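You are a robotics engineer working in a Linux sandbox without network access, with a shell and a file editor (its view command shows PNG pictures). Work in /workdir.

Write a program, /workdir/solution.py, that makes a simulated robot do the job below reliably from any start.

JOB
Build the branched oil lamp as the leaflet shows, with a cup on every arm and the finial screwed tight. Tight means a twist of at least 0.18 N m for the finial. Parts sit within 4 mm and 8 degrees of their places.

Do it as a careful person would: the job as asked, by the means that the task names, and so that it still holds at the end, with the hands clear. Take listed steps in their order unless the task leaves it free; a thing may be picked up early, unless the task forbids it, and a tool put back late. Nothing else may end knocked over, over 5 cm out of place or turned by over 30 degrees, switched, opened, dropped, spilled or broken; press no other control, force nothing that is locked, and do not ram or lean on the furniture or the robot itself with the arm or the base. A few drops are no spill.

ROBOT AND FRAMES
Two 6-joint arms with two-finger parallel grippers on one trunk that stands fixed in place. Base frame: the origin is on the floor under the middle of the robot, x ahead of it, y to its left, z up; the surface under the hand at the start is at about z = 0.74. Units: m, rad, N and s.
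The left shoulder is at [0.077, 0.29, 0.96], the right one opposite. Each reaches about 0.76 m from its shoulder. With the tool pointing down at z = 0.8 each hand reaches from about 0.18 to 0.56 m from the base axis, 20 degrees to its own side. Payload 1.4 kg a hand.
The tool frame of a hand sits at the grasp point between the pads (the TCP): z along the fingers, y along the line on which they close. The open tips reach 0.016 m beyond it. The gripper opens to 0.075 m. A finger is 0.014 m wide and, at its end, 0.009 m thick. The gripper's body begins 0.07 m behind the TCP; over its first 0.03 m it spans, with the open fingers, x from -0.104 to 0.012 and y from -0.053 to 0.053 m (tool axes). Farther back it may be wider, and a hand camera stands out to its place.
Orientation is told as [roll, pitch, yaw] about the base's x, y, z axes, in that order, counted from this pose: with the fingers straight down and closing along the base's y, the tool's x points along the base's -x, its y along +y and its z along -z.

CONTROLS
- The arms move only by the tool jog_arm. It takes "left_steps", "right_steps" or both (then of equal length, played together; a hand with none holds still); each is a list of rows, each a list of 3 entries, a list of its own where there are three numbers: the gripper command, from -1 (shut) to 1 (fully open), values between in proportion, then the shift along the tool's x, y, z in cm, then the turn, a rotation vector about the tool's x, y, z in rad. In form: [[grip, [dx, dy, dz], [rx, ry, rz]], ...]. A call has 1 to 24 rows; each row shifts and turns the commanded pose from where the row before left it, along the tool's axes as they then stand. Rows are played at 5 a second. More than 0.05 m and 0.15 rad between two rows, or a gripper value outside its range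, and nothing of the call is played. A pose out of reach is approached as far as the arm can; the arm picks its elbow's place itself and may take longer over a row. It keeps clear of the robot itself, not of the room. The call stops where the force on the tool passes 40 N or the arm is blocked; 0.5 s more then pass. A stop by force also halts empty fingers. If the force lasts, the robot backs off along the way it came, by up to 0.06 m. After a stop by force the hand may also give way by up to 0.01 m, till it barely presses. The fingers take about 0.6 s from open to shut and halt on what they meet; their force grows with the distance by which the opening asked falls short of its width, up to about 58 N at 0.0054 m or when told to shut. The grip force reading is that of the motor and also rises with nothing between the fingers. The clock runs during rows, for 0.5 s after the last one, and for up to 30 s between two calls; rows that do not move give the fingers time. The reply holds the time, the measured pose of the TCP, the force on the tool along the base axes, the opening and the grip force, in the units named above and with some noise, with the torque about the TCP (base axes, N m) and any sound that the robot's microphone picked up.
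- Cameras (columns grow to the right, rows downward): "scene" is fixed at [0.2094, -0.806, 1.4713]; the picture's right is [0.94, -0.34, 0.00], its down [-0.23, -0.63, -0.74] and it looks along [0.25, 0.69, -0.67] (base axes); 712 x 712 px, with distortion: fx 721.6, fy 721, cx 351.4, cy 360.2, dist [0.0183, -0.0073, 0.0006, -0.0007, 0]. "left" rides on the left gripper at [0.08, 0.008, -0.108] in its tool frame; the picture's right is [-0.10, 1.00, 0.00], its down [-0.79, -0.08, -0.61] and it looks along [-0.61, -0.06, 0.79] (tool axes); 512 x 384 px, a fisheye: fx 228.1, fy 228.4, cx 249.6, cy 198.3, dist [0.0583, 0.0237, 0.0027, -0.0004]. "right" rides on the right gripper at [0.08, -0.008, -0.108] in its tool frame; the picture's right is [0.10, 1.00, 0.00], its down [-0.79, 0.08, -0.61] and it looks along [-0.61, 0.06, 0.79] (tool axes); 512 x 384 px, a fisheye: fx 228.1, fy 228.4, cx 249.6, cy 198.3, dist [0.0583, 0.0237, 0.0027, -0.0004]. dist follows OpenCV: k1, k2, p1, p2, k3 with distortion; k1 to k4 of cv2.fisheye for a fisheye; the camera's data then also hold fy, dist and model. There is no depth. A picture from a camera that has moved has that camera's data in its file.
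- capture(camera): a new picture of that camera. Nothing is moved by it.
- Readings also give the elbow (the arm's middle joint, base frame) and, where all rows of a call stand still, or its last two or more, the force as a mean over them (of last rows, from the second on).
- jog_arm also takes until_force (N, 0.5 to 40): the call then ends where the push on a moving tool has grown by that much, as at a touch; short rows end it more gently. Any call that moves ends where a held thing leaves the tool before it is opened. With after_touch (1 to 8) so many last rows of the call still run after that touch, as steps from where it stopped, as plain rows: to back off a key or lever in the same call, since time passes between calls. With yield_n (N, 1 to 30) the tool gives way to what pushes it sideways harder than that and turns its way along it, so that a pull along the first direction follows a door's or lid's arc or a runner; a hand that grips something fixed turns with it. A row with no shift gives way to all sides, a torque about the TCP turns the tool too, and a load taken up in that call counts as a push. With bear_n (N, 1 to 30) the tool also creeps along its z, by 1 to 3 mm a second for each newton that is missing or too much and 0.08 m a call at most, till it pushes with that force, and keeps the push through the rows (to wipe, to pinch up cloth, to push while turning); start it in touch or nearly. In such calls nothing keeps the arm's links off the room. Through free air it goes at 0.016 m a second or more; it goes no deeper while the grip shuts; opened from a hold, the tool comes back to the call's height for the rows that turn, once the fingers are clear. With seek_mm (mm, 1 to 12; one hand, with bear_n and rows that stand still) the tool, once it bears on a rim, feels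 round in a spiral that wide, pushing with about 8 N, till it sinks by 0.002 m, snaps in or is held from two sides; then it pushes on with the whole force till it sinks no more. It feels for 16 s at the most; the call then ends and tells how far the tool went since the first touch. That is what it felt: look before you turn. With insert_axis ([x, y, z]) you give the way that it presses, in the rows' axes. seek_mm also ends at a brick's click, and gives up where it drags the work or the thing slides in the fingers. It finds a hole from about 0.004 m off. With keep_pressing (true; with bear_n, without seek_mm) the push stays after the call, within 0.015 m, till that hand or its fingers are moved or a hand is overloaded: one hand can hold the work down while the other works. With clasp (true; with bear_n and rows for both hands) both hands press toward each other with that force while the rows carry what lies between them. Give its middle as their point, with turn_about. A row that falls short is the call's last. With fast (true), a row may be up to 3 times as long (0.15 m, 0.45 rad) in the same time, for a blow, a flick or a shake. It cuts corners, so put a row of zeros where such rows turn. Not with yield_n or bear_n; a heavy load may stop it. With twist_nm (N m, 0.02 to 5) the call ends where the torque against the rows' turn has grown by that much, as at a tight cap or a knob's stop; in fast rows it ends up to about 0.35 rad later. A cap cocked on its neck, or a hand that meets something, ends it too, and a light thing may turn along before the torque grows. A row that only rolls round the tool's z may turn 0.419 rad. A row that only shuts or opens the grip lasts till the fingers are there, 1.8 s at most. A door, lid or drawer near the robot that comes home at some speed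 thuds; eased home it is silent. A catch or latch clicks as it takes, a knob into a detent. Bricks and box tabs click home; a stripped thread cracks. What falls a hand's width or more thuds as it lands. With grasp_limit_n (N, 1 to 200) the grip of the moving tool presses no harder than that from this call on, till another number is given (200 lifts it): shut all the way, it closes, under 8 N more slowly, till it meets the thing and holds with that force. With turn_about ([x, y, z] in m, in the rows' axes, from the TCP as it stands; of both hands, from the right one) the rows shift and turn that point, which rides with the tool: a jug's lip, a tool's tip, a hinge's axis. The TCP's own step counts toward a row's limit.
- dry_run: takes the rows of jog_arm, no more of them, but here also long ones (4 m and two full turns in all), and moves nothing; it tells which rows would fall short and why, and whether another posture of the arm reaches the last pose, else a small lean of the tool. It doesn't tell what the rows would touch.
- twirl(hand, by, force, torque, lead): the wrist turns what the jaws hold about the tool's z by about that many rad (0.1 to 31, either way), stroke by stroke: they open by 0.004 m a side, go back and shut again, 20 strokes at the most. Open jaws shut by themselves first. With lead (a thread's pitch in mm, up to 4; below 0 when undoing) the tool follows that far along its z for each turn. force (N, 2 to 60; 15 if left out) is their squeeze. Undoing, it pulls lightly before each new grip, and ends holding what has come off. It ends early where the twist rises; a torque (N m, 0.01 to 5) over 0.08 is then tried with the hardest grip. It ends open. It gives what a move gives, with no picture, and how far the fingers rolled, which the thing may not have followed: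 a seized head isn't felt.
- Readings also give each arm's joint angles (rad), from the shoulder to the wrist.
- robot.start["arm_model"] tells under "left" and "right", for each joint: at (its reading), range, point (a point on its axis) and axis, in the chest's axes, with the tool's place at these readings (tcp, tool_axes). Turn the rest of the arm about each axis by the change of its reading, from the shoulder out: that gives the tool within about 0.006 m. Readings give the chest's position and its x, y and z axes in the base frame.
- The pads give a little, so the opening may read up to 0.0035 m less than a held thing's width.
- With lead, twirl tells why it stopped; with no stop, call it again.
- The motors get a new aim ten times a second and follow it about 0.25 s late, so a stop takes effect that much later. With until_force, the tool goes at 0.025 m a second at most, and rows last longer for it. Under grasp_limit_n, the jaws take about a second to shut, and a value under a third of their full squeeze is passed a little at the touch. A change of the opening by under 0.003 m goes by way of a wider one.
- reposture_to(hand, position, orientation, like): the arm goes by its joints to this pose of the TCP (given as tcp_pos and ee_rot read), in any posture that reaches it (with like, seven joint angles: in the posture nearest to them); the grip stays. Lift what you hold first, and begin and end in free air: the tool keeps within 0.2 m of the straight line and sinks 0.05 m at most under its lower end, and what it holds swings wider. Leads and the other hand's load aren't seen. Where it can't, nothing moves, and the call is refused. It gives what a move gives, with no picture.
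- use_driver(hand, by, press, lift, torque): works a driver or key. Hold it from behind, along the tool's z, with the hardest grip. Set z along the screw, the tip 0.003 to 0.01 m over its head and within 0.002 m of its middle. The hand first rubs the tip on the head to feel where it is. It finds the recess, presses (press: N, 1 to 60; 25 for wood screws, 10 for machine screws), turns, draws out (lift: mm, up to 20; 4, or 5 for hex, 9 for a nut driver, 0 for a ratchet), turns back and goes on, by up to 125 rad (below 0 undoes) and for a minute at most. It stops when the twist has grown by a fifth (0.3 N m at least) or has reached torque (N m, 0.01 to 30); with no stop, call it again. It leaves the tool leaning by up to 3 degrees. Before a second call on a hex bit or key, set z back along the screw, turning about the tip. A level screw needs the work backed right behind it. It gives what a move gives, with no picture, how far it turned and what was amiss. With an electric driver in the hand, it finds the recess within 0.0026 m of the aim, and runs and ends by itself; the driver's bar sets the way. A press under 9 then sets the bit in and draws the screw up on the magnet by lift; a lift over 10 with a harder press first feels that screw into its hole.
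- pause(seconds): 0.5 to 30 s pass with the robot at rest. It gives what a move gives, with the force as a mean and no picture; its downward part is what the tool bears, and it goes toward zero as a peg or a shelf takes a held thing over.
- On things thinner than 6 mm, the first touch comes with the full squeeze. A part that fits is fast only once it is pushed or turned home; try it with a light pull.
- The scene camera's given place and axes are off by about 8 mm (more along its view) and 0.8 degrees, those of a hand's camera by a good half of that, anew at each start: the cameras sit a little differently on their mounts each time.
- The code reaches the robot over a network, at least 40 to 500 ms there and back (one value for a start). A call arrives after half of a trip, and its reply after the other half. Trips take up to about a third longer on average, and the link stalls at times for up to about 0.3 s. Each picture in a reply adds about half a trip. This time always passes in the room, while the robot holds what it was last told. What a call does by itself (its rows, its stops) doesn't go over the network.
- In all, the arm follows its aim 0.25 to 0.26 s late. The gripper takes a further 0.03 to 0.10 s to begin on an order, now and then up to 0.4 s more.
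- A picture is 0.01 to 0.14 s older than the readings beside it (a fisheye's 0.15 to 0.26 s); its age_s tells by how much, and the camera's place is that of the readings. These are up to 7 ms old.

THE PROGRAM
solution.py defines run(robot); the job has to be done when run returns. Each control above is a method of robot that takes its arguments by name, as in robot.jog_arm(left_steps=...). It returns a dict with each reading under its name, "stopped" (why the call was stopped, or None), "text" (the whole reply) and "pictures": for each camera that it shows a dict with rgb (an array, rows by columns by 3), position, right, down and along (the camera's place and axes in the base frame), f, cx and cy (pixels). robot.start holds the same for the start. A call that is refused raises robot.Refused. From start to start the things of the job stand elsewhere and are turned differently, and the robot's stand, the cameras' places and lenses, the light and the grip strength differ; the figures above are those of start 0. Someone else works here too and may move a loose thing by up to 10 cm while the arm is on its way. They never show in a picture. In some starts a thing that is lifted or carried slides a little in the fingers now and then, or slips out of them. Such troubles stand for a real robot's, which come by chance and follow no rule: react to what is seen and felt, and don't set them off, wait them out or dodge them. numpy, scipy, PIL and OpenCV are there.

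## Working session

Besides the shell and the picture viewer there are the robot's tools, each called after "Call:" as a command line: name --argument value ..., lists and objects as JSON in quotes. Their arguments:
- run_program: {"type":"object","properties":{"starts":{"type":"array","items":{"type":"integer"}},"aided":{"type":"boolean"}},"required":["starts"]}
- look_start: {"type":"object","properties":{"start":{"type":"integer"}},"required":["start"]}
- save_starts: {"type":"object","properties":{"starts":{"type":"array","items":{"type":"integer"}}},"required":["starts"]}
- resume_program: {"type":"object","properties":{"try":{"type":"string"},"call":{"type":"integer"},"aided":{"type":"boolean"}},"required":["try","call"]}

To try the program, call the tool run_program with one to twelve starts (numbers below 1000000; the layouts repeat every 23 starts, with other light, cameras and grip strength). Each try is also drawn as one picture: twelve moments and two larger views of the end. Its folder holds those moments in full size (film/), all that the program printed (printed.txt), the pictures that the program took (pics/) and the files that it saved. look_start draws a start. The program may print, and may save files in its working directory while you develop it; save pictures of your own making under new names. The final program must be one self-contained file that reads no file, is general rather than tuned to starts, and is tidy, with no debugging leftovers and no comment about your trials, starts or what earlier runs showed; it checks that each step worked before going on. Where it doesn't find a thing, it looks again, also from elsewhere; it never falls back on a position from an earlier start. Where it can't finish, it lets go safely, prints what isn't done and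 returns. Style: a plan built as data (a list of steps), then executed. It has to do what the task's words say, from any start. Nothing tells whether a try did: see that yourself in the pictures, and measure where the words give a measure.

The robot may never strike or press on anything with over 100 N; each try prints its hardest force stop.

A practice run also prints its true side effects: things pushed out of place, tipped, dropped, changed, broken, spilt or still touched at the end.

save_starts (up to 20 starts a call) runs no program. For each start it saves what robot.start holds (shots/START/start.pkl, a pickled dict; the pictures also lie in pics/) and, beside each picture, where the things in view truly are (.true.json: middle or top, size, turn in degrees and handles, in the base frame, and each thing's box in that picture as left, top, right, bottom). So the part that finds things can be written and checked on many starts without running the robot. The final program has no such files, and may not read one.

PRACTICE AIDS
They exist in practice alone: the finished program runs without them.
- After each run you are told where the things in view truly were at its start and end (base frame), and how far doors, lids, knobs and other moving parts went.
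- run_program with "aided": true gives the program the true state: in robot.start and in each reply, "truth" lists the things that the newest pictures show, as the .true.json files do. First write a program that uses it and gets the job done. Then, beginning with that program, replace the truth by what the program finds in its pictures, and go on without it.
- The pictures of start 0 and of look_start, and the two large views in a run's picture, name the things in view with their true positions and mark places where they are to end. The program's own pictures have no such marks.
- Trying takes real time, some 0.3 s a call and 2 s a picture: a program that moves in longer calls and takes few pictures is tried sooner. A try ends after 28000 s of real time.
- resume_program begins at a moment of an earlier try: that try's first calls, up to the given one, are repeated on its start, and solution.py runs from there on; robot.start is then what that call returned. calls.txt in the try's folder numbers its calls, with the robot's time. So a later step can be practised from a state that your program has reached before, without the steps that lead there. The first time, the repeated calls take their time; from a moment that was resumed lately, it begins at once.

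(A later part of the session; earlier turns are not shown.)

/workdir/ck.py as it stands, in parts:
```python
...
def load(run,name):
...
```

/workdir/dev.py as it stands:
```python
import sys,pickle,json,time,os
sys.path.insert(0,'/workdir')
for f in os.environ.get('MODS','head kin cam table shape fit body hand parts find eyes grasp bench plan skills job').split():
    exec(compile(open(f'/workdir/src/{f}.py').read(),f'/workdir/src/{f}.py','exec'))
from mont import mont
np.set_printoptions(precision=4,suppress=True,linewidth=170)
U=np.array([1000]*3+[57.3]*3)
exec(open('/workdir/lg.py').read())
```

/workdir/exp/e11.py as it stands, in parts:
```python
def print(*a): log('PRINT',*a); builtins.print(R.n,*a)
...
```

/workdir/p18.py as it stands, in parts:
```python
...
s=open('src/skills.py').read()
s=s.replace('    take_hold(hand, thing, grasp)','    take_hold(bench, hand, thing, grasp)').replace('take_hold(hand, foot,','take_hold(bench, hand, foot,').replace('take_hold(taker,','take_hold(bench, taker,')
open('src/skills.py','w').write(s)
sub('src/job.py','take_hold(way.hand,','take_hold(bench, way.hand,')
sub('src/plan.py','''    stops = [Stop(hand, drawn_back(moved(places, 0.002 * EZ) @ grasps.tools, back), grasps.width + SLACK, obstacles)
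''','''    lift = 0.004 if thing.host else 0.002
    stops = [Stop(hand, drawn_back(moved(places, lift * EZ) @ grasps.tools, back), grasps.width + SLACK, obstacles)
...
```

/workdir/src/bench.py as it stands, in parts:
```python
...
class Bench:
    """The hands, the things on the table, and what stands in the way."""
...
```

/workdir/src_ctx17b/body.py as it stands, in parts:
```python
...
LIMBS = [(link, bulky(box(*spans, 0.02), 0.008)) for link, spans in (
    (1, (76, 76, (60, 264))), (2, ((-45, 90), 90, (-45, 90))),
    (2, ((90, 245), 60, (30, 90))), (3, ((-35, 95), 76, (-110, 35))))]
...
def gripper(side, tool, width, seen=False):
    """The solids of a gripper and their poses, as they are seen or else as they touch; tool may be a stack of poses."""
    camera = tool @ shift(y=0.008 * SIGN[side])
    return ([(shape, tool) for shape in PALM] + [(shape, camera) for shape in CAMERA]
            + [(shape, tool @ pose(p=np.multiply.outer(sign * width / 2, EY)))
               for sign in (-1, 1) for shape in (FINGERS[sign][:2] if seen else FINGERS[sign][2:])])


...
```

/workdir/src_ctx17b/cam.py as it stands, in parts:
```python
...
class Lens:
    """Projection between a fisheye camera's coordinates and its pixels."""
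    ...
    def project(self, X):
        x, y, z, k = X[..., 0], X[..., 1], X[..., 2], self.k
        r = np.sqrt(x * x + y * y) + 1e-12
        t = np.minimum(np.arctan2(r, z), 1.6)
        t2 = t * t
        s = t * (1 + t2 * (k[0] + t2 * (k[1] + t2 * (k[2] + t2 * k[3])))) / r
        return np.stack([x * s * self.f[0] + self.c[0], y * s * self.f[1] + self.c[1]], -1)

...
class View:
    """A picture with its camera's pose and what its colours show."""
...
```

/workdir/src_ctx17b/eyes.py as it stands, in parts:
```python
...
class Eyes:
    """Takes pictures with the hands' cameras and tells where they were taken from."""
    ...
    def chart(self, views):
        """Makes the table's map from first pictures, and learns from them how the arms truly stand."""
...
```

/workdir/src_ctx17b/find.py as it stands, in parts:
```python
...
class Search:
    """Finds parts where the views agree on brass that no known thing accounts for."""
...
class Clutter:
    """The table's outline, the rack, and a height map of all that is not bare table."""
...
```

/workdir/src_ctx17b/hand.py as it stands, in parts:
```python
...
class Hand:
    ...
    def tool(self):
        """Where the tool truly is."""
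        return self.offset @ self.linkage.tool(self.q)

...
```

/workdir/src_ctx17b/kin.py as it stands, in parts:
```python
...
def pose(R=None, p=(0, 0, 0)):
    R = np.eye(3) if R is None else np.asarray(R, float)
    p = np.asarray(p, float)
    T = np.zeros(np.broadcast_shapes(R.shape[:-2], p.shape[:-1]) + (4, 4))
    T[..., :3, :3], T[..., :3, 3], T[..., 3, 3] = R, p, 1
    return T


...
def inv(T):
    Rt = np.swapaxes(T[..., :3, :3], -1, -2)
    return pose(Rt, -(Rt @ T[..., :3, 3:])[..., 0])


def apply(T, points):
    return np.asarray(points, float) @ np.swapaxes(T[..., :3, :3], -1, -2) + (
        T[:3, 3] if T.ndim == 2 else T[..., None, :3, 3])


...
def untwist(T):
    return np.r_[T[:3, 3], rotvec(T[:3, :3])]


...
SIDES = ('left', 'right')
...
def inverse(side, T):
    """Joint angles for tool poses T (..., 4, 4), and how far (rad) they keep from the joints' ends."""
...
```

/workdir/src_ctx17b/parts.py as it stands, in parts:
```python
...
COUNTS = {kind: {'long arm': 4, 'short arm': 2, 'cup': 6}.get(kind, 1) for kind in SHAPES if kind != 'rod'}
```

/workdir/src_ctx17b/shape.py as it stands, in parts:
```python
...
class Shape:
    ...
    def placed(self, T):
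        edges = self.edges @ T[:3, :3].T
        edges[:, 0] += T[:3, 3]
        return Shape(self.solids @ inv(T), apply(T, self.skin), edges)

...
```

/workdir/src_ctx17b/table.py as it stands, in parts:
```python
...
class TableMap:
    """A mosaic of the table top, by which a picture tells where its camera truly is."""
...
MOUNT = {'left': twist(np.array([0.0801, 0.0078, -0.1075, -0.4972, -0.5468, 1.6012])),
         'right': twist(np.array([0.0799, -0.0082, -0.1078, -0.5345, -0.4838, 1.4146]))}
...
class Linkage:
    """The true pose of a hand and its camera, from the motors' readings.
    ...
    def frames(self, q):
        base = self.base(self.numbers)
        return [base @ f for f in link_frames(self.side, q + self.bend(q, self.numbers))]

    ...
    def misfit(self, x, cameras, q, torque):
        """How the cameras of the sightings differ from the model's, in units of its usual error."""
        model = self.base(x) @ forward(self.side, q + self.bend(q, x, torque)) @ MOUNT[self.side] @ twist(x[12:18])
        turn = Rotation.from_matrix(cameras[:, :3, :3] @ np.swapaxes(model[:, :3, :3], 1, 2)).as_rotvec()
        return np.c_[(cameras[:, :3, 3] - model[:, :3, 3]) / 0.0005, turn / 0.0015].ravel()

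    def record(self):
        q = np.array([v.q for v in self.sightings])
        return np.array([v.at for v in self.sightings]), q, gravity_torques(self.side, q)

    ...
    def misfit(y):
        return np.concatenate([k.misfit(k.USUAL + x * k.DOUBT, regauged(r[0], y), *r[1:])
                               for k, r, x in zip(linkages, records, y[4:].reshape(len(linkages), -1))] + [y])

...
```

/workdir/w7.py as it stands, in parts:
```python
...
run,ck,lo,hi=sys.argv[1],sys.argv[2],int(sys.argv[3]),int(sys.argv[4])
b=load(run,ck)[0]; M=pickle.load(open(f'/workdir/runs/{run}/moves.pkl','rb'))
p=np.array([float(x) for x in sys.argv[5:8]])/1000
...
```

View /workdir/v/m.png

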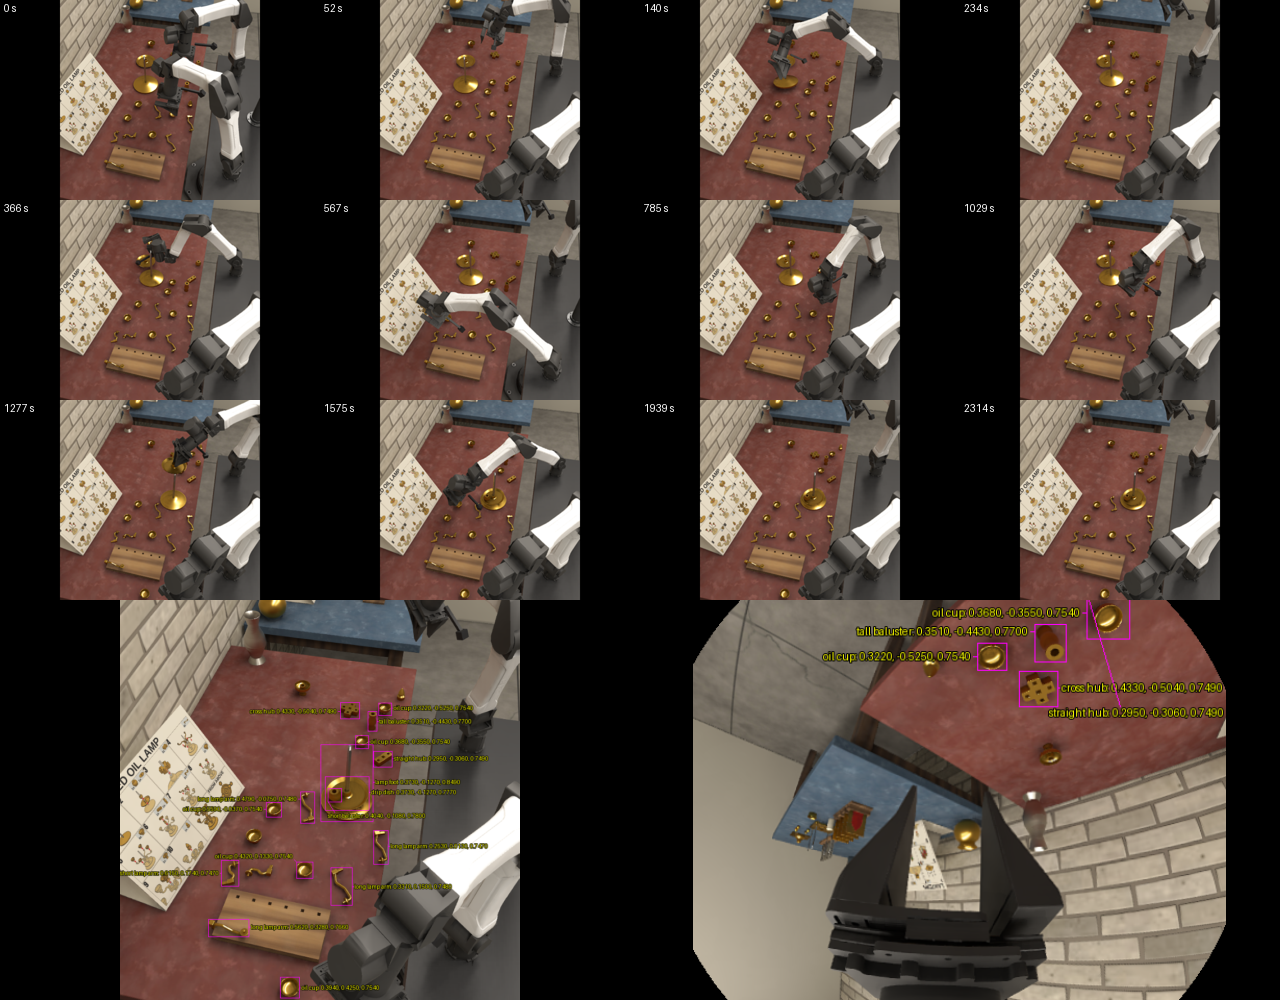

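```bash
cd /workdir && cat u34.py; cat replay.py | head -40; ls runs/031_start134/pics | head -5; ls runs/031_start134/pics | wc -l; cat src/cam.py src/table.py
```

```text
exec(open('/workdir/dev.py').read())
_r=Search.rolled; RL=[]
def rolled(s,t):
    r=_r(s,t); RL.append((t.kind,round(float(t.likeness),2),round(float(max(x.likeness for x in r)),2))); return r
Search.rolled=rolled
for n in sys.argv[1:]:
    V,D=loadlog(f'ds/{n}.pkl'); t0=time.time(); RL.clear()
    C=Clutter(V,np.eye(4)); F=Search(V,[],C).run(Bench.LOW,Bench.HIGH,COUNTS)
    print(n,len(F),'%.0f'%(time.time()-t0),'odd',[(f.kind,round(f.likeness,2)) for f in F if 'arm' not in f.kind and not f.standing],RL,flush=True)
exec(open('/workdir/dev.py').read())
import glob
def rawviews(run):
    V=[]; lastq={}
    for p in sorted(glob.glob(run+'/pics/0[0-9][0-9]_[lr]*.png'))[2:22]:
        side=p.split('_')[-1][:-4]; d=json.load(open(p[:-3]+'json')); d['rgb']=cv2.imread(p)[...,::-1].copy()
        T=stated_pose(d)@inv(MOUNT[side]); q=inverse(side,T)[0]
        way=np.sign(q-lastq.get(side,q)); lastq[side]=q
        L=Linkage(side); v=View(d,L.tool(q,way)@L.mount,side); v.q,v.way=q,way; v.name=p[-13:-4]
        covered=np.zeros(v.hidden.shape,np.uint8)
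        for shape,at in gripper(side,L.tool(q,way),0.075)[:6]:
            X=apply(inv(v.at)@at,shape.skin); X=X[X[:,2]>0.15*np.linalg.norm(X,axis=1)]
            if len(X)>2: cv2.fillConvexPoly(covered,cv2.convexHull(v.lens.project(X).round().astype(np.int32)),1)
        v.hidden=cv2.dilate(covered,np.ones((7,7),np.uint8))>0
        V.append(v)
    return V
class FH:
    def __init__(s,side): s.side,s.linkage=side,Linkage(side)
if __name__=='__main__':
  for r in sys.argv[1:]:
    views=rawviews(r); H=[FH(s) for s in SIDES]; E=Eyes(None,H); t=time.time()
    placed=E.chart(views)
    print(r,len(placed),'%.1fs'%(time.time()-t),[(np.sqrt((h.linkage.misfit(h.linkage.numbers,*h.linkage.record())**2).mean()).round(2),np.degrees(h.linkage.numbers[:6]).round(1)) for h in H])
000_left.json
000_left.png
000_right.json
000_right.png
000_scene.json
698


# ---------------------------------------------------------------- cameras

class Lens:
    """Projection between a fisheye camera's coordinates and its pixels."""

    def __init__(self, picture):
        self.f = np.array([picture['f'], picture['fy']], float)
        self.c = np.array([picture['cx'], picture['cy']], float)
        self.k = np.array(picture['dist'], float)
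        self.height, self.width = picture['rgb'].shape[:2]

    def project(self, X):
        x, y, z, k = X[..., 0], X[..., 1], X[..., 2], self.k
        r = np.sqrt(x * x + y * y) + 1e-12
        t = np.minimum(np.arctan2(r, z), 1.6)
        t2 = t * t
        s = t * (1 + t2 * (k[0] + t2 * (k[1] + t2 * (k[2] + t2 * k[3])))) / r
        return np.stack([x * s * self.f[0] + self.c[0], y * s * self.f[1] + self.c[1]], -1)

    def rays(self, uv):
        d, k = (np.asarray(uv, float) - self.c) / self.f, self.k
        r = np.linalg.norm(d, axis=-1) + 1e-12
        t = r.copy()
        for _ in range(8):
            t2 = t * t
            t -= (t * (1 + t2 * (k[0] + t2 * (k[1] + t2 * (k[2] + t2 * k[3])))) - r) / (
                1 + t2 * (3 * k[0] + t2 * (5 * k[1] + t2 * (7 * k[2] + t2 * 9 * k[3]))))
        return np.concatenate([d * (np.sin(t) / r)[..., None], np.cos(t)[..., None]], -1)

    @cached_property
    def grid(self):
        """The ray of every pixel."""
        return self.rays(np.stack(np.meshgrid(np.arange(self.width), np.arange(self.height)), -1))


def pixel_rates(lens, X):
    """How the pixels of camera-frame points X move as the points do: (N, 2, 3)."""
    base = lens.project(X)
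    return base, np.stack([(lens.project(X + 1e-6 * e) - base) * 1e6 for e in np.eye(3)], -1)


def point_rates(X):
    """How points X move under a small twist of their frame: (N, 3, 6)."""
    J = np.zeros((len(X), 3, 6))
    J[:, :, :3] = np.eye(3)
    J[:, :, 3:] = np.cross(np.eye(3)[None], X[:, None, :]).transpose(0, 2, 1)
    return J


def spread(millimetres, degrees, at=np.eye(4)):
    """Information matrix of a pose that is known to so many mm and degrees, in the frame in which it is given."""
    sigma = np.r_[np.broadcast_to(millimetres, 3) * 1e-3, np.radians(np.broadcast_to(degrees, 3))]
    root = np.kron(np.eye(2), at[:3, :3])
    root[:3, 3:] = np.cross(at[:3, 3], at[:3, :3].T).T
    return root.T @ (root / sigma[:, None] ** 2)


def loosened(information, millimetres, degrees):
    return np.linalg.inv(np.linalg.inv(information) + np.linalg.inv(spread(millimetres, degrees)))


class Guess:
    """An uncertain pose."""

    def __init__(self, at, information):
        self.at, self.information = at, information


class View:
    """A picture with its camera's pose and what its colours show."""

    def __init__(self, picture, lens, camera, side):
        self.lens, self.at, self.side = lens, camera, side
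        self.information, self.roam = spread(15, 3), 12         # how far (pixels) a whole shape may lie off its guess
        self.rgb = np.asarray(picture['rgb'])
        self.hidden = np.zeros(self.rgb.shape[:2], bool)
        self.tint = None
        self.marks = None

    @cached_property
    def clear(self):
        """One where the picture shows the room, away from its border and the gripper."""
        lit = cv2.morphologyEx((self.rgb.max(-1) > 12).astype(np.uint8), cv2.MORPH_CLOSE, np.ones((9, 9), np.uint8))
        return cv2.erode(lit * ~self.hidden, np.ones((5, 5), np.uint8), borderValue=0).astype(np.float32)

    @cached_property
    def shades(self):
        """Red, green and blue from zero to one, and how much like brass each pixel is."""
        rgb = cv2.GaussianBlur(self.rgb.astype(np.float32), (0, 0), 0.5) / 255
        return np.dstack([rgb, self.brass])

    @cached_property
    def brass(self):
        return np.clip(self.ratios(0.5)[1] / 0.7, 0, 1)

    @cached_property
    def evidence(self):
        """From one where the picture shows brass to minus one where it shows something else; zero where it is blind."""
        yellow, green = self.ratios(0.5)[1], self.rgb[..., 1].copy()
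        ground = cv2.morphologyEx(cv2.medianBlur(yellow, 5), cv2.MORPH_CLOSE, np.ones((9, 9)))
        ground = np.clip(cv2.morphologyEx(ground, cv2.MORPH_OPEN, np.ones((25, 25))), 0, 0.34)
        brass = np.clip((yellow - ground * np.clip((215.0 - green) / 30, 0, 1) - 0.1) / 0.25, 0, 1)
        glare = np.clip((green / (cv2.medianBlur(green, 31) + 1.0) - 1.2) / 0.2, 0, 1) * (yellow > -0.1)
        glare = np.maximum(glare, self.rgb[..., 0] > 252) * cv2.dilate(brass, np.ones((7, 7)))
        return ((2 * np.maximum(brass, 0.8 * glare) - 1) * self.clear).astype(np.float32)

    def ratios(self, blur=0.0):
        """Log of red over green and of green over blue, counted from the table's colour."""
        rgb = self.rgb.astype(np.float32)
        light = np.log((cv2.GaussianBlur(rgb, (0, 0), blur) if blur else rgb) + 4)
        red, yellow = light[..., 0] - light[..., 1], light[..., 1] - light[..., 2]
        if self.tint is None:
            reddish = (red > 0.35) & (yellow < 0.3) & (rgb[..., 0] > 50)
            enough = reddish.sum() > 2000
            self.tint = (np.median(red[reddish]), np.median(yellow[reddish])) if enough else (0.5, 0.13)
        return red - self.tint[0], yellow - self.tint[1]

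    def table(self):
        red, yellow = self.ratios(0.8)
        return (np.abs(red) < 0.15) & (np.abs(yellow) < 0.09) & (self.rgb[..., 0] > 45) & ~self.hidden

    def pixels(self, points):
        return self.lens.project(apply(inv(self.at), points))

    def sample(self, image, points, outside=0):
        """The image's values where the points lie in the picture."""
        uv = self.pixels(points).reshape(-1, 2)
        return sample(image, uv, outside).reshape(np.shape(points)[:-1] + image.shape[2:])


def sample(image, uv, outside=0):
    """Bilinear samples of an image at any number of pixels (N, 2)."""
    n = len(uv)
    padded = np.zeros((-(-max(n, 1) // 1024) * 1024, 2), np.float32)
    padded[:n] = uv
    out = cv2.remap(image, padded.reshape(-1, 1024, 2), None, cv2.INTER_LINEAR,
                    borderMode=cv2.BORDER_CONSTANT, borderValue=outside)
    return out.reshape((-1,) + image.shape[2:])[:n]


# ---------------------------------------------------------------- the table's mottling as a map

class TableMap:
    """A mosaic of the table top, by which a picture tells where its camera truly is."""
    CORNER, CELL, SHAPE, TILE = np.array([0.12, -0.88]), 0.001, (720, 1600), 8

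    def __init__(self, views):
        self.total, self.weight, self.texture = np.zeros((3,) + self.SHAPE, np.float32)
        for view in views:
            self.add(view)

    def points(self, cells):
        cells = np.asarray(cells, float)
        return np.concatenate([self.CORNER + cells * self.CELL, np.full(cells.shape[:-1] + (1,), TABLE)], -1)

    def flatten(self, view, camera):
        """The picture laid on the table: the window it covers, its texture, and the worth of each cell."""
        t = self.TILE
        rows, cols = np.meshgrid(*(np.arange(n // t) * t + (t - 1) / 2 for n in self.SHAPE), indexing='ij')
        X = apply(inv(camera), self.points(np.stack([rows, cols], -1)))
        uv = view.lens.project(X).astype(np.float32)
        grain = (X * X).sum(-1) / max(camera[2, 3] - TABLE, 0.01) / view.lens.f[0]
        bare = cv2.erode(view.table().astype(np.uint8), np.ones((5, 5), np.uint8))
        i, j = np.nonzero(cv2.remap(bare, uv, None, cv2.INTER_NEAREST) * (grain < 0.0035))
        if len(i) < 20:
            return None
        box = np.s_[max(i.min() - 2, 0):i.max() + 3, max(j.min() - 2, 0):j.max() + 3]
        window = tuple(slice(b.start * t, b.start * t + n * t) for b, n in zip(box, grain[box].shape))
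        uv = cv2.resize(uv[box], None, fx=t, fy=t, interpolation=cv2.INTER_LINEAR)
        grain = cv2.resize(grain[box].astype(np.float32), None, fx=t, fy=t)
        shade = cv2.GaussianBlur(np.log(view.rgb[..., 1:].sum(-1, dtype=np.float32) + 8), (0, 0), 0.6)
        shade = cv2.remap(shade, uv, None, cv2.INTER_LINEAR)
        seen = cv2.remap(bare, uv, None, cv2.INTER_NEAREST) * (grain < 0.0035).astype(np.uint8)
        seen = cv2.erode(seen, np.ones((5, 5), np.uint8)).astype(np.float32)
        fine, coarse = (cv2.GaussianBlur(shade * seen, (0, 0), s) / (cv2.GaussianBlur(seen, (0, 0), s) + 1e-4)
                        for s in (1.3, 5.0))
        return window, np.clip(fine - coarse, -0.08, 0.08) * seen, seen / (grain * 1000 + 1) ** 4

    def add(self, view):
        flat = self.flatten(view, view.at)
        if flat:
            window, texture, worth = flat
            self.total[window] += texture * worth
            self.weight[window] += worth
            self.texture[window] = self.total[window] / (self.weight[window] + 1e-9)

    def match(self, view, camera, half, reach, step, likeness=0.5, most=260):
        """Patches of the mosaic found again in the picture: their cells and their pixels."""
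        flat = self.flatten(view, camera)
        if not flat:
            return np.zeros((0, 2), int), np.zeros((0, 2))
        window, texture, worth = flat
        known, corner, rim = self.texture[window], np.array([w.start for w in window]), half + reach
        shared = cv2.blur(((worth > 0) & (self.weight[window] > 0)).astype(np.float32), (2 * half + 1,) * 2)
        first = -corner % step
        cells = np.argwhere(shared[first[0]::step, first[1]::step] > 0.55) * step + first
        cells = cells[::1 + len(cells) // most]
        if not len(cells):
            return cells, np.zeros((0, 2))
        side, span = 2 * half + 1, 2 * reach + 1
        size, n = (fft.next_fast_len(2 * rim + 1, True),) * 2, np.arange(len(cells))
        energy = cv2.boxFilter(texture * texture, -1, (side, side), normalize=False, borderType=cv2.BORDER_CONSTANT)
        patch, area, energy = (sliding_window_view(np.pad(image, r), (2 * r + 1,) * 2)[cells[:, 0], cells[:, 1]]
                               for image, r in ((known, half), (texture, rim), (energy, reach)))
        c = fft.irfft2(fft.rfft2(area, size) * np.conj(fft.rfft2(patch, size)), size)[:, :span, :span]
        c /= np.sqrt(np.maximum(energy, 1e-3) * (patch * patch).sum((1, 2), keepdims=True) + 1e-9)
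        peak = np.stack(np.unravel_index(c.reshape(len(c), -1).argmax(1), (span, span)), -1)
        a, b = np.clip(peak, 1, span - 2).T
        top = c[n, a, b]
        fraction = [(lo - hi) / (2 * (lo + hi) - 4 * top - 1e-9)
                    for lo, hi in ((c[n, a - 1, b], c[n, a + 1, b]), (c[n, a, b - 1], c[n, a, b + 1]))]
        good = (top > likeness) & (peak[:, 0] == a) & (peak[:, 1] == b)
        found = self.points((cells + corner + peak - reach + np.transpose(fraction))[good])
        return cells[good] + corner, view.lens.project(apply(inv(camera), found))

    def locate(self, view, wide=False):
        """Corrects the view's camera pose by the mosaic; tells whether that worked."""
        stages = ((24, 48, 32, 6.0), (20, 12, 24, 1.5)) if wide else ((18, 9, 20, 1.5),)
        camera = view.at
        for half, reach, step, slack in stages + ((14, 3, 16, 0.4),):
            cells, uv = self.match(view, camera, half, reach, step)
            if len(cells) < 10:
                return False
            for scale in (4 * slack, 2 * slack, slack, slack, slack):
                X = apply(inv(camera), self.points(cells))
                at, rates = pixel_rates(view.lens, X)
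                J, miss = -rates @ point_rates(X), at - uv
                weight = 1 / (1 + (miss ** 2).sum(1) / scale ** 2) ** 2 / 0.5 ** 2
                H = np.einsum('n,nia,nib->ab', weight, J, J) + view.information
                pull = np.einsum('n,nia,ni->a', weight, J, miss) + view.information @ untwist(inv(view.at) @ camera)
                camera = camera @ twist(-np.linalg.solve(H, pull))
        good = np.linalg.norm(miss, axis=1) < 0.8
        if good.sum() < max(10, 0.4 * len(good)):
            return False
        view.at, view.information, view.marks = camera, loosened(H, 0.15, 0.03), (cells[good], uv[good])
        return True

    def adjust(self, views):
        """Bundle adjustment of the views' cameras and of the table's patches that they share."""
        matches = [self.match(v, v.at, 14, 4, 24, likeness=0.6, most=10000) for v in views]
        owner = np.concatenate([np.full(len(cells), k) for k, (cells, _) in enumerate(matches)])
        uv = np.vstack([m[1] for m in matches])
        cells, patch = np.unique(np.vstack([m[0] for m in matches]), axis=0, return_inverse=True)
        patch, points, n = patch.ravel(), self.points(cells), len(views)
        cameras = np.array([v.at for v in views])
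        columns = np.c_[owner[:, None] * 6 + np.arange(6), 6 * n + patch[:, None] * 2 + np.arange(2)]
        for scale in (1.0, 1.0, 0.5, 0.3, 0.3, 0.3):
            back = inv(cameras)[owner]
            X = np.einsum('nij,nj->ni', back[:, :3, :3], points[patch]) + back[:, :3, 3]
            at, rates = pixel_rates(views[0].lens, X)
            weight = 1 / np.sqrt(1 + ((at - uv) ** 2).sum(1) / scale ** 2)
            J = np.concatenate([-rates @ point_rates(X), (rates @ back[:, :3, :3])[..., :2]], -1)
            J = sparse.csr_matrix(((J * weight[:, None, None]).ravel(),
                                   (np.repeat(np.arange(2 * len(X)), 8), np.repeat(columns, 2, 0).ravel())),
                                  shape=(2 * len(X), 6 * n + 2 * len(points)))
            step = -spsolve((J.T @ J + 30 * sparse.eye(J.shape[1])).tocsc(), J.T @ ((at - uv) * weight[:, None]).ravel())
            cameras = cameras @ np.array([twist(x) for x in step[:6 * n].reshape(n, 6)])
            points[:, :2] += step[6 * n:].reshape(-1, 2)
        for view, camera in zip(views, cameras):
            view.at = camera


# ---------------------------------------------------------------- where the hand truly is

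MOUNT = {'left': twist(np.array([0.0801, 0.0078, -0.1075, -0.4972, -0.5468, 1.6012])),
         'right': twist(np.array([0.0799, -0.0082, -0.1078, -0.5345, -0.4838, 1.4146]))}
LINK_MASSES = ((1, 1.2, (0, 0, 0.13)), (2, 1.0, (0.12, 0, 0.05)), (3, 0.45, (0.04, 0, -0.06)),
               (4, 0.4, (0, 0, -0.03)), (5, 0.7, (-0.044, 0, -0.09)))


def gravity_torques(side, q):
    frames, s = link_frames(side, q), SIGN[side]
    axes = [-s * frames[0][..., :3, 2]] + [f[..., :3, 1] for f in frames[1:4]] + [s * frames[4][..., :3, 0]]
    torque = np.zeros(np.shape(q))
    for link, mass, centre in LINK_MASSES:
        at = frames[link][..., :3, :3] @ np.array(centre, float) + frames[link][..., :3, 3]
        for j in range(1, min(link, 4) + 1):
            arm = at - frames[j][..., :3, 3]
            torque[..., j] += 9.81 * mass * (arm[..., 0] * axes[j][..., 1] - arm[..., 1] * axes[j][..., 0])
    return torque


class Linkage:
    """The true pose of a hand and its camera, from the motors' readings.

    Its numbers: the joints' offsets, the lean of the arm's base, the camera's seat, and each joint's
    sag and play under weight."""
    DEG, MM = np.radians(1), 0.001
    USUAL = np.r_[np.zeros(18), np.array([0, .04, .02, .2, .03, 0, 0, 0, 0, .2, .13, 0]) * DEG]
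    DOUBT = np.r_[np.array([.5, .7, .7, 3, 1.5, 1.5]) * DEG, [3 * MM] * 3, np.array([.7, 1.2, .3]) * DEG,
                  [4 * MM] * 3, [.6 * DEG] * 3,
                  np.array([.001, .03, .05, .08, .06, .001, .001, .001, .001, .1, .07, .001]) * DEG]

    def __init__(self, side):
        self.side, self.numbers, self.sightings = side, self.USUAL.copy(), []

    def base(self, x):
        return shift(*shoulder(self.side)) @ twist(x[6:12]) @ shift(*-shoulder(self.side))

    def bend(self, q, x, torque=None):
        torque = gravity_torques(self.side, q) if torque is None else torque
        return x[:6] + x[18:24] * torque + x[24:] * np.tanh(torque / 0.15)

    def frames(self, q):
        base = self.base(self.numbers)
        return [base @ f for f in link_frames(self.side, q + self.bend(q, self.numbers))]

    def tool(self, q):
        return self.frames(q)[5]

    def joints(self, tool):
        """The readings at which the hand truly stands at this pose, and their room."""
        x = self.numbers
        q, room = inverse(self.side, inv(self.base(x)) @ tool)
        return q - self.bend(q, x), room

    @property
    def mount(self):
        return MOUNT[self.side] @ twist(self.numbers[12:18])

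    def misfit(self, x, cameras, q, torque):
        """How the cameras of the sightings differ from the model's, in units of its usual error."""
        model = self.base(x) @ forward(self.side, q + self.bend(q, x, torque)) @ MOUNT[self.side] @ twist(x[12:18])
        turn = Rotation.from_matrix(cameras[:, :3, :3] @ np.swapaxes(model[:, :3, :3], 1, 2)).as_rotvec()
        return np.c_[(cameras[:, :3, 3] - model[:, :3, 3]) / 0.0005, turn / 0.0015].ravel()

    def record(self):
        q = np.array([v.q for v in self.sightings])
        return np.array([v.at for v in self.sightings]), q, gravity_torques(self.side, q)

    def believable(self):
        """Drops the sightings that the model is far from explaining, and gives the rest."""
        if self.sightings:
            worst = np.abs(self.misfit(self.numbers, *self.record())).reshape(-1, 6).max(1)
            self.sightings = [view for view, miss in zip(self.sightings, worst) if miss < 15]
        return self.sightings


def calibrate(linkages):
    """Fits the linkages to their sightings, and shifts, turns and scales the sightings to suit."""
    records, middle = [k.record() for k in linkages], np.array([0.45, 0, TABLE])

    def regauged(cameras, g):
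        out = cameras.copy()
        out[:, :3, 3] = (out[:, :3, 3] - middle) * (1 + 0.03 * g[3])
        return pose(spin(2, 0.05 * g[2]), middle + [0.03 * g[0], 0.03 * g[1], 0]) @ out

    def misfit(y):
        return np.concatenate([k.misfit(k.USUAL + x * k.DOUBT, regauged(r[0], y), *r[1:])
                               for k, r, x in zip(linkages, records, y[4:].reshape(len(linkages), -1))] + [y])

    y = least_squares(misfit, np.zeros(4 + len(linkages) * len(Linkage.USUAL)),
                      loss='soft_l1', f_scale=2.0, max_nfev=25).x
    for k, r, x in zip(linkages, records, y[4:].reshape(len(linkages), -1)):
        k.numbers = k.USUAL + x * k.DOUBT
        for view, camera in zip(k.sightings, regauged(r[0], y)):
            view.at = camera
```

```bash
cd /workdir && cat > w8.py <<'E'
exec(open('/workdir/ck.py').read())
run=sys.argv[1]; d=f'/workdir/runs/{run}'
class FH:
    def __init__(s,side): s.side,s.linkage=side,Linkage(side)
def bootviews(d):
    V=[]; H={s:FH(s) for s in SIDES}
    for p in sorted(glob.glob(d+'/pics/*_[lr]*.png'),key=lambda p:int(p.split('/')[-1].split('_')[0]))[2:26]:
        side=p.split('_')[-1][:-4]; j=json.load(open(p[:-3]+'json')); j['rgb']=cv2.imread(p)[...,::-1].copy()
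        cam=pose(np.array([j['right'],j['down'],j['along']]).T,j['position']); V.append((side,j,cam,p))
    return V,H
V,H=bootviews(d); print([v[3].split('/')[-1] for v in V])
views=[]
for side,j,cam,p in V:
    k=len([v for v in views if v.side==side]); 
    T=cam@inv(MOUNT[side]); q=inverse(side,T)[0]; L=H[side].linkage
    v=View(j,Lens(j),L.tool(q)@L.mount,side); v.q=q; v.name=p.split('/')[-1][:-4]
    covered=np.zeros(v.hidden.shape,np.uint8); own=gripper(side,L.tool(q),0.075,True)
    for shape,at in own[:2]+own[4:]:
        X=apply(inv(v.at)@at,shape.skin); X=X[X[:,2]>0.15*np.linalg.norm(X,axis=1)]
        if len(X)>2: cv2.fillConvexPoly(covered,cv2.convexHull(v.lens.project(X).round().astype(np.int32)),1)
    v.hidden=cv2.dilate(covered,np.ones((7,7),np.uint8))>0; views.append(v)
E=Eyes(None,list(H.values())); placed=E.chart(views)
print(len(placed),[v.name for v in views if v not in placed],[np.degrees(h.linkage.numbers[:6]).round(1) for h in H.values()])
C=Clutter(placed,np.eye(4)); F=Search(placed,[],C).run(Bench.LOW,Bench.HIGH,COUNTS)
print(len(F),[(f.kind,(f.middle*1e3).round().tolist()[:2],round(f.likeness,2)) for f in F])
im=np.dstack([C.bare*120,C.leaflet*255,np.minimum(C.height*850,255)]).astype(np.uint8)[::-1,::-1]
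cv2.imwrite('/workdir/v/m.png',np.vstack([cv2.resize(im,None,fx=2,fy=2,interpolation=0)]+[np.hstack([cv2.resize(v.rgb[...,::-1],(320,240)) for v in placed[k:k+4]]) for k in (0,)]))
E
OMP_NUM_THREADS=1 python3 w8.py 031_start134
```

```text
['004_left.png', '006_left.png', '009_left.png', '012_left.png', '014_left.png', '017_left.png', '019_left.png', '022_left.png', '024_left.png', '027_left.png', '029_left.png', '031_left.png', '035_right.png', '038_right.png', '040_right.png', '043_right.png', '045_right.png', '048_right.png', '050_right.png', '053_right.png', '055_right.png', '058_right.png', '060_right.png', '062_right.png']
23 ['035_right'] [array([ 0.3,  0.7,  1. , -2.3,  3.2,  1.4]), array([-0.6, -0.6,  2.3, -3.6, -1.4, -0.8])]
20 [('short baluster', [278.0, -445.0], np.float64(0.9)), ('cross hub', [433.0, -499.0], np.float64(0.9)), ('cup', [555.0, -37.0], np.float64(0.89)), ('cup', [585.0, 64.0], np.float64(0.89)), ('cup', [434.0, 137.0], np.float64(0.88)), ('tall baluster', [319.0, -219.0], np.float64(0.86)), ('straight hub', [301.0, -305.0], np.float64(0.84)), ('short arm', [548.0, 156.0], np.float64(0.8)), ('long arm', [333.0, 153.0], np.float64(0.8)), ('cup', [358.0, -15.0], np.float64(0.79)), ('cup', [405.0, -243.0], np.float64(0.79)), ('long arm', [448.0, -28.0], np.float64(0.79)), ('short arm', [617.0, 179.0], np.float64(0.76)), ('long arm', [257.0, 16.0], np.float64(0.75)), ('long arm', [561.0, 333.0], np.float64(0.75)), ('finial', [281.0, -108.0], np.float64(0.75)), ('cup', [418.0, -162.0], np.float64(0.73)), ('bowl', [601.0, -559.0], np.float64(0.7)), ('dish', [602.0, -406.0], np.float64(0.62)), ('foot', [559.0, -208.0], np.float64(0.46))]
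```

View /workdir/v/m.png

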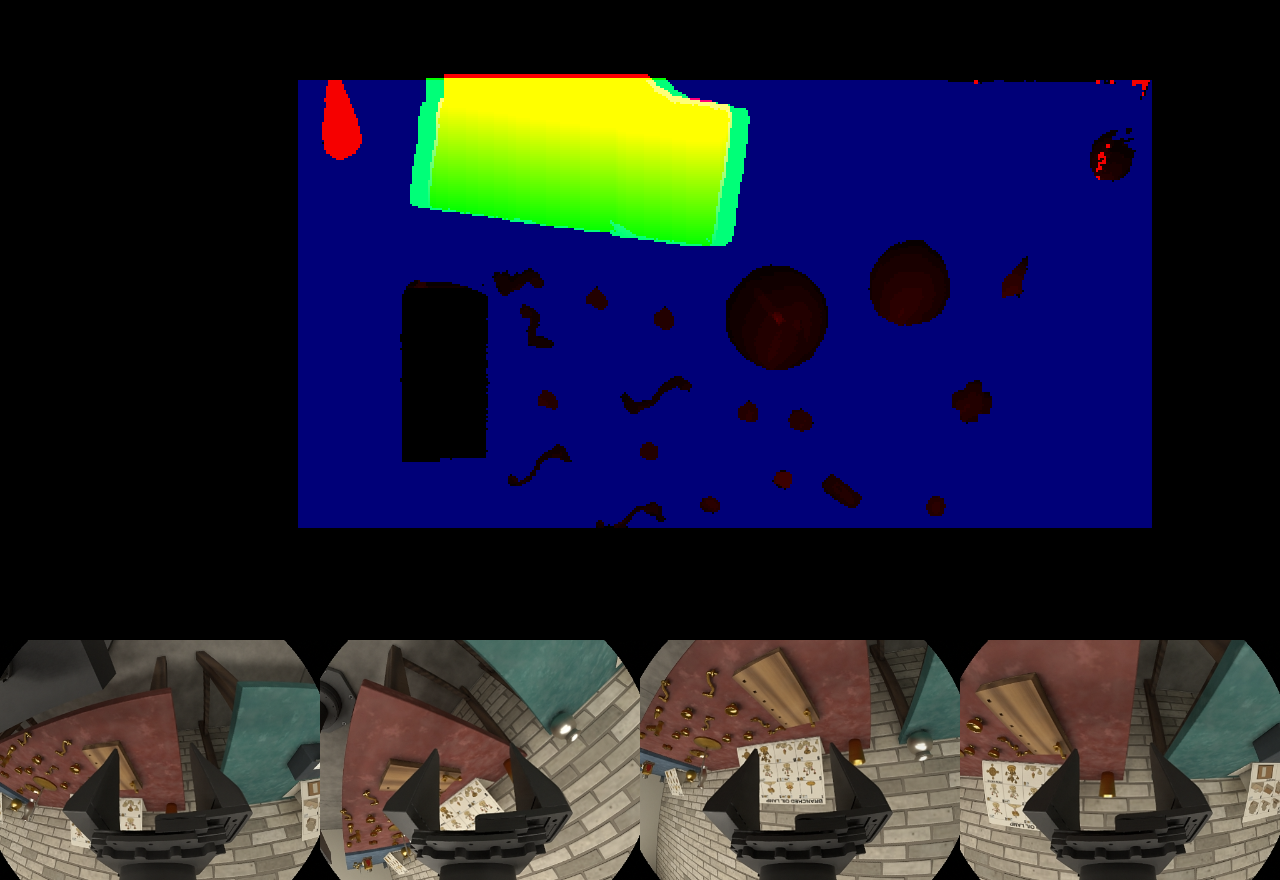

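```bash
cd /workdir && cat > w8.py <<'E'
exec(open('/workdir/ck.py').read())
log=lambda *a:None
class FH:
    def __init__(s,side): s.side,s.linkage=side,Linkage(side)
def bootviews(run):
    d=f'/workdir/runs/{run}'; H={s:FH(s) for s in SIDES}; M=pickle.load(open(d+'/moves.pkl','rb'))
    caps=[int(l.split()[0]) for l in open(d+'/calls.txt') if 'capture' in l][:24]
    P=sorted(glob.glob(d+'/pics/*_[lr]*.png'),key=lambda p:int(p.split('/')[-1].split('_')[0]))[2:26]; views=[]; lens={}
    for n,p in zip(caps,P):
        side=p.split('_')[-1][:-4]; j=json.load(open(p[:-3]+'json')); j['rgb']=cv2.imread(p)[...,::-1].copy()
        q=[m for m in M if m['n']<n and m['side']==side][-1]['q']; L=H[side].linkage
        v=View(j,lens.setdefault(side,Lens(j)),L.tool(q)@L.mount,side); v.q=q; v.name='%s%d'%(side[0],len(views))
        o=[s for s in SIDES if s!=side][0]; qo=[m for m in M if m['n']<n and m['side']==o][-1]['q']; F=H[o].linkage.frames(qo)
        covered=np.zeros(v.hidden.shape,np.uint8); own=gripper(side,L.tool(q),0.075,True)
        for shape,at in own[:2]+own[4:]+[(s,L.frames(q)[k]) for k,s in LIMBS]+gripper(o,F[5],0.075,True)+[(s,F[k]) for k,s in LIMBS]:
            X=apply(inv(v.at)@at,shape.skin); X=X[X[:,2]>0.15*np.linalg.norm(X,axis=1)]
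            if len(X)>2: cv2.fillConvexPoly(covered,cv2.convexHull(v.lens.project(X).round().astype(np.int32)),1)
        v.hidden=cv2.dilate(covered,np.ones((7,7),np.uint8))>0; views.append(v)
    return views,H
def report(views,H,placed):
    print(len(placed),'not placed',[v.name for v in views if v not in placed],[np.degrees(h.linkage.numbers[:6]).round(1) for h in H.values()])
    for h in H.values():
        L=h.linkage; L.sightings=[v for v in placed if v.side==h.side]; print('  misfit',np.abs(L.misfit(L.numbers,*L.record())).reshape(-1,6).max(1).round(1), 'z',((L.numbers-L.USUAL)/L.DOUBT)[:18].round(1))
if __name__=='__main__':
  for run in sys.argv[1:]:
    views,H=bootviews(run); E=Eyes(None,list(H.values()))
    _loc=TableMap.locate
    def locate(s,v,wide=False):
        a=v.at; r=_loc(s,v,wide)
        if r and os.environ.get('V'): print('   ',v.name,len(v.marks[0]),(untwist(inv(a)@v.at)*U).round(1))
        return r
    TableMap.locate=locate
    placed=E.chart(views); TableMap.locate=_loc; print(run); report(views,H,placed)
    if os.environ.get('V'):
        C=Clutter(placed,np.eye(4)); F=Search(placed,[],C).run(Bench.LOW,Bench.HIGH,COUNTS)
        print(len(F),[(f.kind,(f.middle*1e3).round().tolist()[:2],round(float(f.likeness),2)) for f in F])
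E
V=1 OMP_NUM_THREADS=1 python3 w8.py 031_start134
```

```text
    l3 121 [ -9.7 -24.7  11.4  -1.6  -0.5  -0. ]
    l4 62 [-36.2  -9.3  28.7  -1.5   1.5   1. ]
    l5 75 [-38.6   4.   38.2  -0.8   1.8   0.3]
    l6 11 [-13.2   6.    6.5   0.2  -0.3  -0.8]
    l7 40 [-9.1 17.9  8.2  1.3 -0.1  0.3]
    l8 79 [-8.4  1.8 -4.5  2.7  0.6  1.8]
    l9 131 [-13.2   8.9   2.6   1.6  -0.6   0.1]
    l10 128 [-12.7   1.7  -4.1   2.3   1.1   1.3]
    l11 123 [-13.3  -0.8  -9.5   1.    1.4   1.8]
    r12 86 [  9.6  -7.7 -11.1   2.2  -1.5   0.8]
    r15 41 [ 12.4 -35.1   0.3  -2.8   1.2   2.5]
    r16 38 [ 42.1 -18.2  16.   -4.2  -2.   -0.7]
    r17 144 [45.5  2.9 21.8 -2.5 -2.9 -1.7]
    r18 12 [ 9.  -1.4 10.7 -3.7  5.3 -2.1]
    r19 65 [10.   1.8  6.3 -2.   1.6 -6.4]
    r20 54 [-11.9 -23.6  -7.   -2.5   3.8  -4.9]
    r21 141 [  3.8 -11.4  -1.8  -4.    3.8  -4.5]
    r22 86 [  4.1 -19.2 -14.2  -1.6   5.1  -3.2]
    r23 144 [ -3.7 -19.3 -13.9  -2.7   5.5  -3.2]
    l1 100 [ 18.2 -15.5  -6.1  -4.   -0.2  -0.8]
    l2 107 [22.9 -5.4  2.7 -2.7 -0.7 -1.1]
    r13 75 [-53.3  -9.5  -9.9   1.    6.6  -0.9]
    r14 98 [-43.8   8.2   3.6   2.8   5.4  -2.6]
    l0 73 [ 2.3 -8.  -0.5 -2.1 -0.2  0.9]
    l5 57 [-0.4  4.   1.8  0.6 -0.2  0.5]
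    r18 156 [ 1.5  3.8 -0.1  0.3  0.2 -0.1]
    l3 118 [-0.4 -1.7  0.2 -0.3  0.  -0. ]
    l4 102 [ 1.6 -1.9  0.2 -0.4 -0.2 -0.4]
    r12 21 [ 0.9  0.9 -0.2  0.1 -0.1 -0. ]
    r13 159 [-0.4  1.1 -0.2  0.1  0.2  0.2]
    r15 23 [ 3.3 -1.6 -2.5 -0.3 -0.6 -0. ]
    r16 41 [-3.2 -1.2 -0.7 -0.2  0.3  0.5]
    r17 84 [ 0.7 -0.6 -0.4 -0.1 -0.2  0. ]
031_start134
24 not placed [] [array([ 0.6,  1. , -0.2, -1.2,  3.3,  1.2]), array([ 3.3,  0.3,  0.7, -2.6, -1.5, -0.7])]
  misfit [1.2 3.6 2.1 5.  2.  3.4 2.  2.3 2.  2.  2.3 2.6] z [ 1.1  1.4 -0.3 -0.4  2.2  0.8  0.6  4.2 -0.8  0.1 -1.2 -0.6  0.7  0.8 -0.7 -0.4  0.4 -0.3]
  misfit [2.  2.8 2.2 1.9 2.6 1.2 1.5 3.7 2.1 6.4 5.2 2.4] z [ 6.6  0.4  1.1 -0.9 -1.  -0.5 -0.6 -4.2 -0.9  0.  -1.   1.4  0.4 -1.1 -0.5 -1.  -0.  -0.4]
12 [('cross hub', [448.0, -487.0], 0.91), ('straight hub', [298.0, -301.0], 0.86), ('tall baluster', [310.0, -214.0], 0.76), ('short baluster', [286.0, -446.0], 0.76), ('cup', [438.0, 151.0], 0.73), ('bowl', [624.0, -534.0], 0.73), ('short arm', [553.0, 169.0], 0.7), ('dish', [611.0, -379.0], 0.7), ('long arm', [568.0, 346.0], 0.66), ('cup', [398.0, -234.0], 0.65), ('cup', [405.0, -154.0], 0.62), ('finial', [264.0, -108.0], 0.62)]
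```

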